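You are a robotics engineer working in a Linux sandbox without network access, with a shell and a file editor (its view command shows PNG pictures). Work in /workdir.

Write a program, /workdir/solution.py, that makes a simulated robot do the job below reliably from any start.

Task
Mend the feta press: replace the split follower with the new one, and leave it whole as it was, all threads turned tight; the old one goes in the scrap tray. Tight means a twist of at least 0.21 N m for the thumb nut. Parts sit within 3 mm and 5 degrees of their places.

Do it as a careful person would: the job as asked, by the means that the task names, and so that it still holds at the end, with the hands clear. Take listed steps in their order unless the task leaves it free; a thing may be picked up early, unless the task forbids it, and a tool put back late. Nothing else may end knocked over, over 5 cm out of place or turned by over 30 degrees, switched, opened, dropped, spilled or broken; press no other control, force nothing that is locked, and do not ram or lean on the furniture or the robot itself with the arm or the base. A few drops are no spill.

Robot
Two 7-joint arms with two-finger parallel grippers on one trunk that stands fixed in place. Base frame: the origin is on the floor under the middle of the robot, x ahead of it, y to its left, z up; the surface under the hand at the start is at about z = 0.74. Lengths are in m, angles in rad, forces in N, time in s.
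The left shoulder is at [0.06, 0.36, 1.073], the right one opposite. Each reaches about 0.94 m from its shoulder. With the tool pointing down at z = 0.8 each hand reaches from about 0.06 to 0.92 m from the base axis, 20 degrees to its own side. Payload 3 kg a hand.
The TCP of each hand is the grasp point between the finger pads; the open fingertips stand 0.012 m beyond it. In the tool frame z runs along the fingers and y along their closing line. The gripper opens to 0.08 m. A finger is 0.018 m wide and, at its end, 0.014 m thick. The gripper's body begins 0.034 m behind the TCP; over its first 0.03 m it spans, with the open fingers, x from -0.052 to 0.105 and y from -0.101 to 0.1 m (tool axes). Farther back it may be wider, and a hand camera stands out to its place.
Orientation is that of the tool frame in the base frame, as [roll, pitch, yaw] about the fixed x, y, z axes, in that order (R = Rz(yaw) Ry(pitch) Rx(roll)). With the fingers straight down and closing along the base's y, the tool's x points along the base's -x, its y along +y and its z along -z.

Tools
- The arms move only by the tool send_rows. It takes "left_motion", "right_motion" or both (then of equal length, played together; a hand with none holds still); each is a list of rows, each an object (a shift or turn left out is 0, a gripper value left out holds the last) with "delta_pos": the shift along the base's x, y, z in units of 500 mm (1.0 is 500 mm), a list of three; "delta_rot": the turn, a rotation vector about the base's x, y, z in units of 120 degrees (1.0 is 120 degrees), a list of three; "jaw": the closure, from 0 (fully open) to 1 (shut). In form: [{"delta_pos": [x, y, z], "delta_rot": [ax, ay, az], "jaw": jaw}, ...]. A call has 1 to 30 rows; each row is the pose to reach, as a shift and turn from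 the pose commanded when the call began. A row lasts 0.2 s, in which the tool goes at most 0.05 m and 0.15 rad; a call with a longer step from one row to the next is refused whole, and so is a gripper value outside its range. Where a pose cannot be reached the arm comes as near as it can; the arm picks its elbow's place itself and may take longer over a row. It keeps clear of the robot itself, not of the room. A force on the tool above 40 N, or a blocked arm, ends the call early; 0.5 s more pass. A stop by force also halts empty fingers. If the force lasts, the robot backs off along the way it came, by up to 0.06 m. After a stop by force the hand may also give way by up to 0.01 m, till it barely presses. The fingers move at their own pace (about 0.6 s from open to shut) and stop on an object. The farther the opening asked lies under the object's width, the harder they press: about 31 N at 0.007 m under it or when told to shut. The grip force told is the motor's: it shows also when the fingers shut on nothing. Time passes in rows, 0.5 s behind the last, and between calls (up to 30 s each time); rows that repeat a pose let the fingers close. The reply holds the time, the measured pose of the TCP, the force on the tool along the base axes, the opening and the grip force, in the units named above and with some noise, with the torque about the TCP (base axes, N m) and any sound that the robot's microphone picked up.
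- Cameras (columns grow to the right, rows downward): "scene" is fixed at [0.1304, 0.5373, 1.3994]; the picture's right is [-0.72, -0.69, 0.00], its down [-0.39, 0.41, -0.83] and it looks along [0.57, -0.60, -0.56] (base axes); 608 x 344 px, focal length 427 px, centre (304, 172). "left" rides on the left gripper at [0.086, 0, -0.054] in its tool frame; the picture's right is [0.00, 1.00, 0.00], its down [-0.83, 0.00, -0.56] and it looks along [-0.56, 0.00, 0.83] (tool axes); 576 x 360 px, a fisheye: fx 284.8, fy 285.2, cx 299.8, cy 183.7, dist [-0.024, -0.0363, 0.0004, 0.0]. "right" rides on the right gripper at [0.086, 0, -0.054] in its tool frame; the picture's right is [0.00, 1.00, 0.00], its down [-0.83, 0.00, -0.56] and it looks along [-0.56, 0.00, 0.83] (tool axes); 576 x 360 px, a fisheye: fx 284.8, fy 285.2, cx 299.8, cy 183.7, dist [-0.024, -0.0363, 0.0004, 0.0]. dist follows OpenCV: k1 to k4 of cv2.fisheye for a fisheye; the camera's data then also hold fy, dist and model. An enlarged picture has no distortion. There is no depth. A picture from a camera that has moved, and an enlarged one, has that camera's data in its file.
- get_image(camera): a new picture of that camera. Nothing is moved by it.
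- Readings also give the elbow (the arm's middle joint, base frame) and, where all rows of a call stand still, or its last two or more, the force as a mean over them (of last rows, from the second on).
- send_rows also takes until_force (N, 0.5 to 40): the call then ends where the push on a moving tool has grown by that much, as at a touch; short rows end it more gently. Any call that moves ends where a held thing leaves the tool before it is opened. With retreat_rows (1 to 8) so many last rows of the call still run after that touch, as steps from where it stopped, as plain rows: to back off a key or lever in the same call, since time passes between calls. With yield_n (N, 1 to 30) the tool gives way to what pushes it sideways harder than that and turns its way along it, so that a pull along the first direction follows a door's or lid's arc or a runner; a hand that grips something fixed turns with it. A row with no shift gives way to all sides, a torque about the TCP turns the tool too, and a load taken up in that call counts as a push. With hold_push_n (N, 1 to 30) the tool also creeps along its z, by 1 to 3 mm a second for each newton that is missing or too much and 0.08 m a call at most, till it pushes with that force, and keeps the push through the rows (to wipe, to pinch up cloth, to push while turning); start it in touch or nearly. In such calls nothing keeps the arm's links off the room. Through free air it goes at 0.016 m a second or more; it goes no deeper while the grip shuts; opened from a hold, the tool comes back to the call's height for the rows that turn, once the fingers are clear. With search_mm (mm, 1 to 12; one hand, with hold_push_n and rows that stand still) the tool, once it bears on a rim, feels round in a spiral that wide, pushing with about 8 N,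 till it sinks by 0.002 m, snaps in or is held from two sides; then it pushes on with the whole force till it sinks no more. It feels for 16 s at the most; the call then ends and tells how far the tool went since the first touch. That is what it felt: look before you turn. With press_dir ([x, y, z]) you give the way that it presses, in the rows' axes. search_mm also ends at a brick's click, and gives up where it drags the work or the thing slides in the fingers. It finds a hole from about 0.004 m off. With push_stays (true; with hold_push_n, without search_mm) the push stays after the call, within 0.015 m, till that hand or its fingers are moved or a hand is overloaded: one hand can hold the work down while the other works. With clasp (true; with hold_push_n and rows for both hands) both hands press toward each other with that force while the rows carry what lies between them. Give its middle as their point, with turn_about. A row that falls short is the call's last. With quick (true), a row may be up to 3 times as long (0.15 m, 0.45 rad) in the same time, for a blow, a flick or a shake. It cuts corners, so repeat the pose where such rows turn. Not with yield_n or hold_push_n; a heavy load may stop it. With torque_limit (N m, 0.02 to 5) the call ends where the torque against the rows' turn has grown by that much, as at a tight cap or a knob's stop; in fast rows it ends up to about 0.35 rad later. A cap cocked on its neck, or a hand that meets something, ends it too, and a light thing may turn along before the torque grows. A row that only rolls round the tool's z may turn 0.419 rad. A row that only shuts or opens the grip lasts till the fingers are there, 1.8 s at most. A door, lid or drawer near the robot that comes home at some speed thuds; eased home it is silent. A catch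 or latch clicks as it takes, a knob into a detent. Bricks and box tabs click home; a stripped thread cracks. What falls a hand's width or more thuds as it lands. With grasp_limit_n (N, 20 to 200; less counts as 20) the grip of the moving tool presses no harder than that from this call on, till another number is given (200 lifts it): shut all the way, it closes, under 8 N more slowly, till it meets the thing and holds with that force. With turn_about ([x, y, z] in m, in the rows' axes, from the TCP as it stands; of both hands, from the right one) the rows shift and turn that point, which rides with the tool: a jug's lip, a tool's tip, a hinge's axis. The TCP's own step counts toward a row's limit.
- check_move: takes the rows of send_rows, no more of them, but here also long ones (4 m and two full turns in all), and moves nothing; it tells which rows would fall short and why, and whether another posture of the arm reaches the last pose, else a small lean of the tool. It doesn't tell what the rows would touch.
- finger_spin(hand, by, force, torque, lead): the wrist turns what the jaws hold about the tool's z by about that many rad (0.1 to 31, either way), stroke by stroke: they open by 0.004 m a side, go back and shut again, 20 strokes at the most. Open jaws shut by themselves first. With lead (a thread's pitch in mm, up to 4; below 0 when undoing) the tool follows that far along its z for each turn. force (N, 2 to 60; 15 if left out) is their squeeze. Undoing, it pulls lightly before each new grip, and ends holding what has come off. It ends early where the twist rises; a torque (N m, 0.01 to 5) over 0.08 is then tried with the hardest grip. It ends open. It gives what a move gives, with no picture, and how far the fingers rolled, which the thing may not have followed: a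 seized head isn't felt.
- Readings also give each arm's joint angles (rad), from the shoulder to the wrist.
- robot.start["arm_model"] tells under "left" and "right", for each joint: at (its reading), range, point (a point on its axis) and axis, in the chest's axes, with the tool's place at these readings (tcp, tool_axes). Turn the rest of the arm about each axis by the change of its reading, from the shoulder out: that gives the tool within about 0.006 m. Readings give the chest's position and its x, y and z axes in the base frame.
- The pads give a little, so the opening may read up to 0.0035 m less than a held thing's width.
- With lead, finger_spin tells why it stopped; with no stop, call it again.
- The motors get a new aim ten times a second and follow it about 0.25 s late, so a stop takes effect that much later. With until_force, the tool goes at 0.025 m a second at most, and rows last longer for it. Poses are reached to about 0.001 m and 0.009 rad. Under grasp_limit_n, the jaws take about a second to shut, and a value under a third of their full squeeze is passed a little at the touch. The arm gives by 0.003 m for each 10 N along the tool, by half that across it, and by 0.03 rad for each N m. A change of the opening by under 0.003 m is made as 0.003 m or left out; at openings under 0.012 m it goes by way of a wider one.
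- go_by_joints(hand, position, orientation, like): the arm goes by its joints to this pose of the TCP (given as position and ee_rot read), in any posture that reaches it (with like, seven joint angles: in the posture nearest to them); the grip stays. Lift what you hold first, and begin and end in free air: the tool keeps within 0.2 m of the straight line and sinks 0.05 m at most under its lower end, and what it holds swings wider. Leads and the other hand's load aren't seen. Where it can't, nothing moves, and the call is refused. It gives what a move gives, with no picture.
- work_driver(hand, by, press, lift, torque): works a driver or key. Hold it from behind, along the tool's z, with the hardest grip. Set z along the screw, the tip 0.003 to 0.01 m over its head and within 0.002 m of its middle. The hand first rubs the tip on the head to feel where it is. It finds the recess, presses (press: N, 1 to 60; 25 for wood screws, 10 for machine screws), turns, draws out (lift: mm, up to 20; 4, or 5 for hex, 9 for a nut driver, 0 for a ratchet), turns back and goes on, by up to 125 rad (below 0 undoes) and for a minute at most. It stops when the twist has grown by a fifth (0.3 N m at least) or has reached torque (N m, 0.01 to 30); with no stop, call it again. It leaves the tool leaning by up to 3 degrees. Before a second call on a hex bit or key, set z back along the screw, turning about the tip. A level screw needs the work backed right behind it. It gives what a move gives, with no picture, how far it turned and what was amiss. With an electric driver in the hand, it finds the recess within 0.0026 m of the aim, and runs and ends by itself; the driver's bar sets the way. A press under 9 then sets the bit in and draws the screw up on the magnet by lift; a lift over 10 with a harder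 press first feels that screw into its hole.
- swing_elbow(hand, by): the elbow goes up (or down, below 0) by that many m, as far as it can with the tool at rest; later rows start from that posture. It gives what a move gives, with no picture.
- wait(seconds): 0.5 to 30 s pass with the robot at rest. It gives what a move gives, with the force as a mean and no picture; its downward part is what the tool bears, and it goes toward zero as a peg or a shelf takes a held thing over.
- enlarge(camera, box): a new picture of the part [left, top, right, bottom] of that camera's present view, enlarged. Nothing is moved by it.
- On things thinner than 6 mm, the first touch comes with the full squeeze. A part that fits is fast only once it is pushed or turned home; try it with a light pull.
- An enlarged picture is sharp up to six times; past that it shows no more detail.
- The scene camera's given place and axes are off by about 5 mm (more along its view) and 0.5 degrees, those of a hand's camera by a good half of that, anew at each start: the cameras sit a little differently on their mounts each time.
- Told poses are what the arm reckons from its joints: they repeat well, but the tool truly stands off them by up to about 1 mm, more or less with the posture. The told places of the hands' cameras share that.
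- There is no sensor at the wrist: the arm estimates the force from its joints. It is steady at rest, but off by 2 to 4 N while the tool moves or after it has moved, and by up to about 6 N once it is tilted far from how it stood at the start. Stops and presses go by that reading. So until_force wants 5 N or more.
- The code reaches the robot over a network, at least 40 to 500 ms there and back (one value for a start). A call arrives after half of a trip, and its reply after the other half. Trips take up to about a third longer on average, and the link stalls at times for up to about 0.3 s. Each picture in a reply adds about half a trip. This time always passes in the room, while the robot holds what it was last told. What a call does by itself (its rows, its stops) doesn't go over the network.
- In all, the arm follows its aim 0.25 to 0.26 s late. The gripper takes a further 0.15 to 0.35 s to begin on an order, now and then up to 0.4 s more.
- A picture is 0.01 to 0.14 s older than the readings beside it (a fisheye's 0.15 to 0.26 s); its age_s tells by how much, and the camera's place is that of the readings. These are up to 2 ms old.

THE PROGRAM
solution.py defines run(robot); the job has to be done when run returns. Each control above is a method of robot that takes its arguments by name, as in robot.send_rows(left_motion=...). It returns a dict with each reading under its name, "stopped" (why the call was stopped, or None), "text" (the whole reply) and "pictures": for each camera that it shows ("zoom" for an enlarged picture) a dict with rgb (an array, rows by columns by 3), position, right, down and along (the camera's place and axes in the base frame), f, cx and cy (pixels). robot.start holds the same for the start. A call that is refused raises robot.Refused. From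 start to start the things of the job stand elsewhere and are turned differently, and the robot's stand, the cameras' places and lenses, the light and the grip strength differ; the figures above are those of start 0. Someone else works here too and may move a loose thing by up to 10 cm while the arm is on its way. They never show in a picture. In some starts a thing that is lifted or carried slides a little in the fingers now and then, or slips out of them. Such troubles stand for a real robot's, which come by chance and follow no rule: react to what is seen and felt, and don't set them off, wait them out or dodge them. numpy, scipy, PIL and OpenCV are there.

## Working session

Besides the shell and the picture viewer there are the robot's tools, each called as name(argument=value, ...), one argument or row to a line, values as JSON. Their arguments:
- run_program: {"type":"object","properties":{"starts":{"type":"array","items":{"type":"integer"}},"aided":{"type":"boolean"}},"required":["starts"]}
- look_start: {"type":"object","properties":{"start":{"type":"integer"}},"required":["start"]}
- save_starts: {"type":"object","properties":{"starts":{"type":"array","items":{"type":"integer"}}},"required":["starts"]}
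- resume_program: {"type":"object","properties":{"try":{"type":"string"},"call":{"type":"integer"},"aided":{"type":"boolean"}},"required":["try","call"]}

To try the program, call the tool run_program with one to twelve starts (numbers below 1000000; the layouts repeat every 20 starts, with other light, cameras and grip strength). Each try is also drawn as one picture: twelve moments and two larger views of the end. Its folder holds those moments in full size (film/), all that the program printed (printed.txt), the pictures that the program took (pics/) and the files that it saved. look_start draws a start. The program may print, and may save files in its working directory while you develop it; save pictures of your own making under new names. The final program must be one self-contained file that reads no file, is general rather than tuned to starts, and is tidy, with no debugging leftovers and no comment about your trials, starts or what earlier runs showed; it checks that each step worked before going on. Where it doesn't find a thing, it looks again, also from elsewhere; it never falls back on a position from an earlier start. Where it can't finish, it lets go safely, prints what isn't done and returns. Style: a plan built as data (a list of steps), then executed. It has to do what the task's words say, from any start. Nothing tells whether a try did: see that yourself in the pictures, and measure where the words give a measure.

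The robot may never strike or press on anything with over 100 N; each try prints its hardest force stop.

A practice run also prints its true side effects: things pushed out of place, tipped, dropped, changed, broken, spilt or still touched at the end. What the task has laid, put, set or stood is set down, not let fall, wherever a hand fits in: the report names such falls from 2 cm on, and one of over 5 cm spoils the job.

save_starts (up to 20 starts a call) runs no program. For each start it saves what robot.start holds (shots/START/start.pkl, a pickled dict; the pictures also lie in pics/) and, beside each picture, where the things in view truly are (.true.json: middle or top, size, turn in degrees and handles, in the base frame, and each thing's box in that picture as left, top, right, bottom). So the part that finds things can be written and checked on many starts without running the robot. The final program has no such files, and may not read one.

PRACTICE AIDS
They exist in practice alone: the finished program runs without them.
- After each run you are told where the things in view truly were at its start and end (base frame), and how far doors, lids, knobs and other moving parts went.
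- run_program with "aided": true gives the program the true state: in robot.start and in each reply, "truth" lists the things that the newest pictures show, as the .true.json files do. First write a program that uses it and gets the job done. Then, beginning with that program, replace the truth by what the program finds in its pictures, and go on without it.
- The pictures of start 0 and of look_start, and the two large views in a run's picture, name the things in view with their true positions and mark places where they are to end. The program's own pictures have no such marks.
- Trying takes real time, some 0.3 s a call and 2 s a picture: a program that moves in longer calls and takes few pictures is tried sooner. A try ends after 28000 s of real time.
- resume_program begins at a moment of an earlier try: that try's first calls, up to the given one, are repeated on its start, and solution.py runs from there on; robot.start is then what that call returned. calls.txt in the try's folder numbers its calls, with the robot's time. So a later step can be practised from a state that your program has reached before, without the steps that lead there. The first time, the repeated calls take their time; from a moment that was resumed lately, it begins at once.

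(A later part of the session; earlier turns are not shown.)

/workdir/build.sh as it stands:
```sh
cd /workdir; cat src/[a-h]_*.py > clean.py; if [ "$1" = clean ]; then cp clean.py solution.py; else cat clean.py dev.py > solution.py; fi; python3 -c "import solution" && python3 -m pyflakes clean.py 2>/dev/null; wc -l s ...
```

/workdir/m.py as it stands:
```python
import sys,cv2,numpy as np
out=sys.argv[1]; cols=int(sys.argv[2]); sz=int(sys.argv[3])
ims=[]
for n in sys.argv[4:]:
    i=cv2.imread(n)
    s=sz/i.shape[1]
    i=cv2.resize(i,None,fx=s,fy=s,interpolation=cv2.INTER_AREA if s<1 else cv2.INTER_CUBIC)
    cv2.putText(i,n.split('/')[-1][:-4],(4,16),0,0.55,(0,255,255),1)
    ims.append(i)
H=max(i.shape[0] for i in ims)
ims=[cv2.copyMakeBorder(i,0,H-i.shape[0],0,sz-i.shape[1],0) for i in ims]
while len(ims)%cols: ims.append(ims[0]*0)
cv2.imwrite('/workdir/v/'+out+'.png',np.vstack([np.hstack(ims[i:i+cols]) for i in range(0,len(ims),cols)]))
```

```bash
cd /workdir && for s in 102 108; do echo "== $s"; n=$(grep -n 'DROP' runs/016_start$s/log.txt | tail -1 | cut -d: -f1); sed -n "$n,\$p" runs/016_start$s/log.txt | cut -c1-210 | head -48; done
```

```text
== 102
 824.1 DROP crossbar [529.3, 43.1, 959.7]
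 824.1    HEARD ['heard: thud']
 825.3   #495 l n0 o40 [529.3, 43.1, 959.7] y-1.62 e [-0.3, 0.1, -0.3] F [-0.1, -0.7, 0.9] Tz 0.1 w39.4 j7 -0.98 
 827.7 TROUBLE Trouble('the crossbar has slipped from the left hand') 
 827.7 STEP recover
 830.6   #499 l n2 o43 [529.2, 43.1, 959.7] y-1.62 e [-0.4, 0.1, -0.3] F [0.0, -0.8, 0.9] Tz 0.1 w43.4 j7 -0.98 
 834.4   #500 l n13 o80 [468.2, 43.4, 1015.1] y0.00 e [-0.6, -0.1, 0.1] F [-1.8, -0.1, 1.0] Tz 0.04 w80.0 j7 0.65 
 834.4  GAUGE 135_l_crossbar OK 0.96/0.79 w0.25 [508.8, 55.1, 739.4] d [0.9, 0.9, -0.6] yaw 3.1 tilt 0.7  TRUE d[-0.3, 0.1, -0.6] tilt 0
 834.4  SEEK 134_l_seek_crossbar True [508.8, 55.1, 739.4] cpu 11.5
 847.5   #503 l n3  [478.6, 55.0, 963.2] y0.00 e [-0.1, -0.1, 0.2] F [-1.4, 0.1, 0.6] Tz 0.11 w80.0 j7 0.65 
 847.5  GAUGE 136_l_crossbar OK 0.96/0.79 w0.25 [508.9, 54.6, 739.2] d [0.2, -0.5, -0.8] yaw 3.1 tilt 0.9  TRUE d[-0.2, -0.4, -0.8] tilt 0
 852.2   #505 l n12 o52 [508.3, 54.2, 955.0] y-1.52 e [-0.4, -0.4, -0.0] F [-1.4, 1.1, 0.4] Tz 0.03 w52.1 j7 -0.87 
 857.3   #506 l n22  [508.6, 54.6, 845.3] y-1.52 e [-0.1, 0.0, 0.2] F [-1.7, 0.7, -0.3] Tz 0.11 w52.1 j7 -0.82 
 860.1   #507 l n11  [508.4, 54.6, 795.2] y-1.52 e [-0.3, 0.0, 0.0] F [-1.1, 0.6, -0.7] Tz 0.0 w52.1 j7 -0.79 
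 860.1  GAUGE 137_l_crossbar OK 0.96/0.80 w0.26 [508.1, 54.5, 739.4] d [-0.9, -0.1, 0.2] yaw 3.1 tilt 0.5  TRUE d[-1.0, -0.6, -0.6] tilt 0
 863.0   #509 l n9  [508.2, 54.2, 760.9] y-1.51 e [0.0, 0.0, 0.0] F [-1.1, 0.1, 0.4] Tz 0.0 w52.1 j7 -0.77 STOP stopped in row 9 (left hand): the force on the tool changed by as much as was asked; the commanded
 864.1   #510 l n2  [508.0, 54.5, 790.9] y-1.51 e [-0.2, 0.3, 0.0] F [-0.4, 0.8, 0.2] Tz -0.02 w52.1 j7 -0.78 
 866.7   #511 l n6  [507.6, 54.5, 955.1] y-1.51 e [-0.6, 0.3, 0.1] F [0.0, -0.5, -0.6] Tz 0.04 w52.1 j7 -0.88 
 868.6   #512 l n5 o52 [508.0, 54.7, 955.2] y-1.52 e [-0.0, 0.4, 0.2] F [0.2, 1.0, -0.2] Tz 0.14 w52.1 j7 -0.58 
 873.6   #513 l n22  [507.9, 54.6, 845.0] y-1.52 e [-0.1, 0.3, -0.2] F [-0.3, 0.4, 0.6] Tz 0.06 w52.1 j7 -0.48 
 876.5   #514 l n11  [508.0, 54.5, 795.7] y-1.52 e [-0.0, 0.2, 0.3] F [-0.4, 0.0, -0.4] Tz 0.0 w52.1 j7 -0.44 
 876.5  GAUGE 138_l_crossbar OK 0.98/0.78 w0.27 [508.1, 54.5, 739.2] d [0.1, 0.1, -0.1] yaw 3.2 tilt 0.1  TRUE d[-0.9, -0.5, -0.8] tilt 0
 879.2   #516 l n9  [508.1, 54.8, 763.7] y-1.51 e [0.0, 0.0, 0.0] F [-0.8, -1.4, 2.1] Tz 0.01 w52.1 j7 -0.41 STOP stopped in row 8 (left hand): the force on the tool changed by as much as was asked; the command
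 880.3   #517 l n2  [508.3, 54.2, 793.4] y-1.51 e [0.2, -0.6, -0.3] F [-0.4, -0.3, -1.1] Tz 0.06 w52.1 j7 -0.43 
 883.2   #518 l n6  [507.6, 54.7, 955.0] y-1.51 e [-0.5, -0.1, -0.0] F [-1.2, 0.3, 1.1] Tz 0.09 w52.1 j7 -0.58 
 884.9   #519 l n4 o52 [508.1, 54.4, 955.6] y-1.51 e [-0.0, -0.1, 0.6] F [-0.8, -0.2, 1.5] Tz -0.01 w52.1 j7 -0.52 
 890.0   #520 l n22  [508.0, 54.3, 845.3] y-1.51 e [-0.1, -0.2, 0.1] F [-0.2, 0.2, 1.9] Tz 0.06 w52.1 j7 -0.42 
 892.8   #521 l n11  [508.1, 54.5, 795.4] y-1.51 e [-0.0, 0.0, 0.1] F [-1.0, 0.9, 0.5] Tz 0.08 w52.1 j7 -0.38 
 892.8  GAUGE 139_l_crossbar OK 0.98/0.73 w0.26 [508.2, 54.3, 739.3] d [0.1, -0.2, 0.1] yaw 3.3 tilt 0.1  TRUE d[-0.8, -0.7, -0.7] tilt 0
 895.7   #523 l n9  [508.1, 54.7, 763.2] y-1.52 e [0.0, 0.0, 0.0] F [-0.5, 0.6, 1.5] Tz 0.13 w52.1 j7 -0.36 STOP stopped in row 9 (left hand): the force on the tool changed by as much as was asked; the commande
 896.7   #524 l n2  [508.4, 55.1, 793.6] y-1.52 e [0.3, 0.4, 0.4] F [-1.1, 0.2, 1.0] Tz 0.12 w52.1 j7 -0.38 
 899.6   #525 l n6  [508.1, 55.0, 955.2] y-1.52 e [0.0, 0.3, 0.2] F [-0.2, 0.9, 0.4] Tz 0.14 w52.1 j7 -0.52 
 902.5   #526 l n10 o52 [508.3, 54.4, 955.1] y-1.51 e [0.0, 0.1, 0.1] F [-0.8, -0.1, 0.2] Tz 0.02 w52.1 j7 -1.53 
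 907.5   #527 l n22  [508.7, 54.7, 845.7] y-1.51 e [0.4, 0.4, 0.5] F [-0.6, 1.8, 0.5] Tz 0.11 w52.1 j7 -1.74 
 910.4   #528 l n11  [508.8, 54.6, 795.2] y-1.51 e [0.5, 0.3, -0.1] F [-1.0, 1.8, 1.3] Tz 0.14 w52.1 j7 -1.85 
 910.4  GAUGE 140_l_crossbar OK 0.93/0.81 w0.25 [508.5, 54.5, 739.5] d [0.3, 0.2, 0.2] yaw 3.1 tilt 0.4  TRUE d[-0.5, -0.5, -0.5] tilt 0
 913.2   #530 l n9  [509.0, 55.0, 763.9] y-1.51 e [0.0, 0.0, 0.0] F [-0.5, 1.1, 0.8] Tz -0.01 w52.1 j7 -1.91 STOP stopped in row 8 (left hand): the force on the tool changed by as much as was asked; the command
 914.2   #531 l n2  [508.5, 53.9, 793.7] y-1.51 e [-0.5, -1.1, -0.2] F [-0.1, 1.4, -2.7] Tz -0.16 w52.1 j7 -1.84 
 916.7   #532 l n6  [508.6, 54.4, 955.0] y-1.51 e [-0.4, -0.6, -0.0] F [-0.1, 0.2, 0.1] Tz -0.04 w52.1 j7 -1.53 
 918.6   #533 l n5 o52 [508.0, 54.2, 954.7] y-1.52 e [-0.5, -0.2, -0.3] F [-0.4, 0.7, 0.1] Tz 0.08 w52.1 j7 -0.87 
 923.7   #534 l n22  [508.2, 53.9, 845.0] y-1.52 e [-0.3, -0.5, -0.4] F [-1.2, -1.2, 0.9] Tz 0.12 w52.1 j7 -0.79 
 926.5   #535 l n11  [508.5, 54.0, 795.4] y-1.52 e [-0.0, -0.4, -0.1] F [0.4, -0.2, -0.2] Tz 0.1 w52.1 j7 -0.74 
 926.5  GAUGE 141_l_crossbar OK 0.96/0.80 w0.26 [508.5, 54.3, 739.4] d [0.0, -0.3, -0.2] yaw 3.1 tilt 0.5  TRUE d[-0.4, -0.8, -0.6] tilt 0
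 929.4   #537 l n9  [508.1, 53.2, 761.2] y-1.52 e [0.0, 0.0, 0.0] F [-0.1, -0.8, 0.6] Tz 0.1 w52.1 j7 -0.72 STOP stopped in row 9 (left hand): the force on the tool changed by as much as was asked; the commande
 930.5   #538 l n2  [508.1, 54.0, 790.9] y-1.52 e [0.0, 0.8, -0.3] F [-0.8, -0.7, 0.9] Tz 0.06 w52.1 j7 -0.74 
 933.4   #539 l n6  [508.2, 53.2, 955.6] y-1.52 e [0.1, 0.0, 0.6] F [-0.2, 1.5, -0.6] Tz 0.06 w52.1 j7 -0.87 
 935.3   #540 l n5 o52 [508.7, 54.6, 955.2] y-1.52 e [0.1, 0.5, 0.2] F [1.2, 0.7, 0.3] Tz 0.12 w52.1 j7 -0.56 
 940.4   #541 l n22  [508.7, 54.4, 845.0] y-1.52 e [0.1, 0.3, -0.2] F [-1.8, 0.6, 1.9] Tz 0.07 w52.1 j7 -0.46 
== 108
 803.5 DROP crossbar [452.3, -35.0, 960.5]
 803.5    HEARD ['heard: thud']
 804.8   #456 r n0 o40 [452.7, -34.9, 960.1] y1.64 e [0.2, -0.0, 0.1] F [-0.2, 0.4, 0.2] Tz -0.04 w39.4 j7 -0.79 
 807.7 TROUBLE Trouble('the crossbar has slipped from the right hand') 
 807.7 STEP recover
 811.2   #460 r n2 o43 [452.6, -34.9, 960.1] y1.64 e [0.1, -0.0, 0.1] F [-0.4, 0.6, 0.0] Tz -0.04 w42.9 j7 -0.79 
 815.2   #461 r n13 o80 [393.3, -35.4, 1014.9] y0.00 e [0.2, -0.4, -0.1] F [0.6, -0.1, -1.2] Tz -0.03 w79.9 j7 0.33 
 815.2  GAUGE 120_r_crossbar FAIL 0.43/0.27 w0.23 [542.5, -51.7, 769.0] d [0.6, 9.6, -0.0] yaw 3.0 tilt 1.4  TRUE d[291.6, 1.4, 29.0] tilt 180
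 815.2  SEEK 119_r_seek_crossbar False  cpu 11.3
 830.9   #464 r n13 o80 [454.9, -94.6, 1014.6] y1.60 e [0.0, 0.4, -0.4] F [-1.2, 0.2, 0.9] Tz 0.06 w79.9 j7 -1.20 
 830.9  GAUGE 122_r_crossbar OK 0.53/0.31 w0.22 [562.8, -142.1, 768.9] d [-0.7, 0.5, -0.1] yaw 93.2 tilt 1.9  TRUE d[311.9, -89.4, 28.9] tilt 180
 830.9  SEEK 121_r_seek_crossbar True [562.8, -142.1, 768.9] cpu 10.1
 843.7   #467 r n5  [564.4, -172.3, 962.5] y1.60 e [0.7, 0.0, -0.5] F [0.0, -0.3, -1.1] Tz -0.02 w79.9 j7 -1.12 
 843.7  GAUGE 123_r_crossbar FAIL 0.43/0.25 w0.23 [567.1, -147.0, 769.0] d [4.2, -4.7, 0.0] yaw 93.4 tilt 3.0  TRUE d[316.1, -94.4, 29.0] tilt 180
 849.0   #469 r n19 o80 [415.7, 12.6, 1014.6] y-0.90 e [-0.1, 0.6, -0.4] F [0.9, -0.7, 0.2] Tz -0.13 w79.9 j7 1.67 
 849.0  GAUGE 125_r_crossbar FAIL 0.40/0.24 w0.22 [546.5, -47.8, 768.7] d [1.7, 4.7, -0.3] yaw 4.0 tilt 3.8  TRUE d[295.1, 4.8, 28.7] tilt 180
 849.0  GAUGE 126_r_crossbar FAIL 0.32/0.15 w0.17 [548.3, 29.9, 769.0] d [-0.9, -0.1, -0.0] yaw -88.1 tilt 1.1  TRUE d[297.3, 83.1, 29.0] tilt 180
 849.0  SEEK 124_r_seek_crossbar False  cpu 12.2
 867.8   #473 r n22 o80 [492.0, -32.1, 1014.4] y2.16 e [0.2, -0.5, -0.6] F [-1.9, 1.8, -0.4] Tz -0.15 w79.9 j7 -1.45 
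 870.0   #474 r n7  [513.0, -43.1, 1014.5] y3.00 e [0.5, 0.4, -0.5] F [-1.1, 0.6, -0.2] Tz -0.02 w79.9 j7 -2.27 
 870.0  SEEK 127_r_seek_crossbar False  cpu 10.6
 886.6   #476 r n23 o80 [393.5, 125.6, 1014.7] y0.00 e [0.4, 0.6, -0.3] F [1.1, -1.0, -1.3] Tz -0.05 w79.9 j7 1.11 
 886.6  SEEK 128_r_seek_crossbar False  cpu 10.0
 899.8   #478 r n9 o80 [393.0, -195.2, 1014.3] y0.00 e [-0.1, -0.2, -0.7] F [0.2, 0.4, 1.4] Tz -0.1 w79.9 j7 0.26 
 899.8  GAUGE 130_r_crossbar FAIL 0.46/0.28 w0.21 [543.2, -61.9, 769.0] d [-2.3, -0.5, -0.0] yaw 3.5 tilt 0.5  TRUE d[292.2, -9.0, 28.9] tilt 180
 899.8  GAUGE 131_r_crossbar OK 0.51/0.30 w0.18 [553.0, -143.0, 769.0] d [0.6, 1.7, -0.0] yaw -86.7 tilt 3.1  TRUE d[302.0, -90.5, 28.9] tilt 180
 899.8  SEEK 129_r_seek_crossbar True [553.0, -143.0, 769.0] cpu 10.6
 913.5   #482 r n5  [523.2, -143.7, 962.4] y0.00 e [0.2, -0.2, -0.6] F [-0.7, 0.0, 0.1] Tz -0.13 w79.9 j7 0.46 
 913.5  GAUGE 132_r_crossbar FAIL 0.35/0.16 w0.19 [559.8, -140.4, 768.9] d [6.8, 3.1, -0.1] yaw -87.0 tilt 0.9  TRUE d[309.0, -87.4, 28.9] tilt 180
 916.1   #484 r n5 o80 [553.5, -34.6, 1015.0] y0.00 e [0.4, 0.4, -0.0] F [-0.1, -1.0, -0.2] Tz -0.02 w79.9 j7 0.68 
 916.1  GAUGE 134_r_crossbar OK 0.52/0.36 w0.04 [551.7, -61.2, 768.9] d [2.4, 0.8, -0.1] yaw 3.1 tilt 2.7  TRUE d[300.4, -8.2, 28.9] tilt 180
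 916.1  SEEK 133_r_seek_crossbar False  cpu 9.1
 927.9   #487 r n5 o80 [553.2, 125.3, 1014.0] y0.00 e [0.1, 0.3, -1.0] F [-0.4, -0.1, 0.1] Tz -0.08 w79.9 j7 0.95 
 927.9  GAUGE 136_r_crossbar FAIL 0.27/0.15 w0.13 [754.1, 21.2, 740.0] d [12.2, 0.8, 0.0] yaw -24.4 tilt 0.0  TRUE d[503.2, 74.2, 0.0] tilt 180
 927.9  SEEK 135_r_seek_crossbar False  cpu 10.8
 942.4   #490 r n9 o80 [553.3, -195.4, 1014.8] y0.00 e [0.2, -0.4, -0.2] F [-0.1, 0.0, 0.0] Tz -0.01 w79.9 j7 0.31 
 942.4  GAUGE 138_r_crossbar OK 0.53/0.32 w0.22 [563.9, -143.2, 768.8] d [-6.9, 0.3, -0.2] yaw 93.2 tilt 3.5  TRUE d[313.0, -90.7, 28.8] tilt 180
 942.4  SEEK 137_r_seek_crossbar True [563.9, -143.2, 768.8] cpu 8.6
 953.2   #493 r n3  [534.1, -143.2, 962.9] y0.00 e [0.1, 0.5, -0.1] F [-0.3, -1.2, 1.2] Tz -0.1 w79.9 j7 0.46 
 953.2  GAUGE 139_r_crossbar FAIL 0.34/0.14 w0.20 [560.9, -140.3, 768.9] d [-3.2, 3.4, -0.1] yaw 92.9 tilt 1.4  TRUE d[310.0, -87.3, 28.9] tilt 180
 957.1   #495 r n13 o80 [401.9, 263.0, 1010.9] y-0.00 e [0.0, 0.0, 0.0] F [1.6, -11.5, -0.2] Tz -0.29 w79.9 j7 1.27 STOP the hand fell short of its aim
 957.1 TROUBLE Trouble('the right hand was stopped: the hand fell short of its aim') 
 957.1 STEP recover
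 959.8   #497 r n2 o80 [401.8, 263.2, 1010.9] y-0.00 e [-0.1, 0.2, 0.0] F [2.2, -12.2, -0.2] Tz -0.26 w79.9 j7 1.27 
 962.8   #498 r n2  [401.2, 262.9, 1034.9] y-0.00 e [0.0, 0.0, 0.0] F [-0.3, 0.4, -1.8] Tz -0.16 w79.9 j7 1.61 STOP stopped in row 2 (left hand): the force on the tool passed its limit at 40 N (the readings are
 967.1  UNWIND [419.9, -460.2, 1050.0] [-0.361, -0.52, 0.087, 2.642, 0.051, 1.016, -0.316]
 970.5   #500 r n12 o80 [393.0, -34.8, 1015.1] y0.00 e [-0.1, 0.2, 0.1] F [0.5, -1.5, 0.8] Tz -0.13 w79.9 j7 0.61 
 970.5  GAUGE 141_r_crossbar FAIL 0.43/0.25 w0.23 [543.6, -60.5, 769.0] d [-2.2, 0.5, 0.0] yaw 3.0 tilt 1.0  TRUE d[292.7, -7.5, 29.0] tilt 180
```

```bash
cd /workdir && ls runs/016_start108/*seek_crossbar.jpg | head -20; python3 m.py a108 2 576 runs/016_start108/127_r_seek_crossbar.jpg runs/016_start108/121_r_seek_crossbar.jpg runs/016_start108/124_r_seek_crossbar.jpg runs/016_start108/119_r_seek_crossbar.jpg; grep -i -n 'crossbar' runs/016_start108/printed.txt | head; (time python3 -c "import clean") 2>&1 | grep real; sh build.sh; timeout 550 python3 t20.py 105 106
```

```text
runs/016_start108/080_r_seek_crossbar.jpg
runs/016_start108/119_r_seek_crossbar.jpg
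runs/016_start108/121_r_seek_crossbar.jpg
runs/016_start108/124_r_seek_crossbar.jpg
runs/016_start108/127_r_seek_crossbar.jpg
runs/016_start108/128_r_seek_crossbar.jpg
runs/016_start108/129_r_seek_crossbar.jpg
runs/016_start108/133_r_seek_crossbar.jpg
runs/016_start108/135_r_seek_crossbar.jpg
runs/016_start108/137_r_seek_crossbar.jpg
runs/016_start108/140_r_seek_crossbar.jpg
runs/016_start108/142_r_seek_crossbar.jpg
runs/016_start108/145_r_seek_crossbar.jpg
runs/016_start108/148_r_seek_crossbar.jpg
runs/016_start108/149_r_seek_crossbar.jpg
runs/016_start108/150_r_seek_crossbar.jpg
runs/016_start108/153_r_seek_crossbar.jpg
runs/016_start108/155_r_seek_crossbar.jpg
runs/016_start108/157_r_seek_crossbar.jpg
runs/016_start108/160_r_seek_crossbar.jpg
3:DROP crossbar [409.0, -70.0, 933.0]
4:Trouble: the crossbar has slipped from the right hand
9:DROP crossbar [452.0, -35.0, 960.0]
10:Trouble: the crossbar has slipped from the right hand
19:Not done: put the crossbar back; put the left spacer back; put the right spacer back; right nut; left nut; take the hands away.
real	0m0.776s
1566 solution.py
105 097 off 0.00 GOOD 0.45/0.40 w0.20 d[-2  0 -2] t9 BAD 0.51/0.23 w0.22 d[-65 -36 -65] t13 cpu 12
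105 098 off 0.00 GOOD 0.89/0.70 w0.19 d[2 0 1] t2 BAD 0.65/0.15 w0.18 d[  8 -35  10] t9 cpu 8
105 099 off 0.00 GOOD 0.31/0.19 w0.24 d[ 0 -1  2] t8 BAD 0.52/0.17 w-0.02 d[ 126   47 -164] t29 cpu 11
106 092 off 0.02 GOOD 0.76/0.55 w0.08 d[-2 -2 -2] t34 BAD 0.54/0.37 w0.09 d[-15  17  12] t33 cpu 16
106 100 off 0.02 GOOD 0.67/0.48 w0.10 d[-3 -3 -3] t35 BAD 0.66/0.27 w0.09 d[ -2  -2 -24] t131 cpu 14
106 105 off 0.02 GOOD 0.82/0.69 w0.08 d[-2 -3  1] t34 BAD 0.86/0.69 w0.07 d[ 24  35 -22] t122 cpu 14
106 112 off 0.02 GOOD 0.72/0.60 w0.09 d[-3 -2 -3] t35 BAD 0.67/0.46 w0.09 d[-27   2 -18] t116 cpu 14
```

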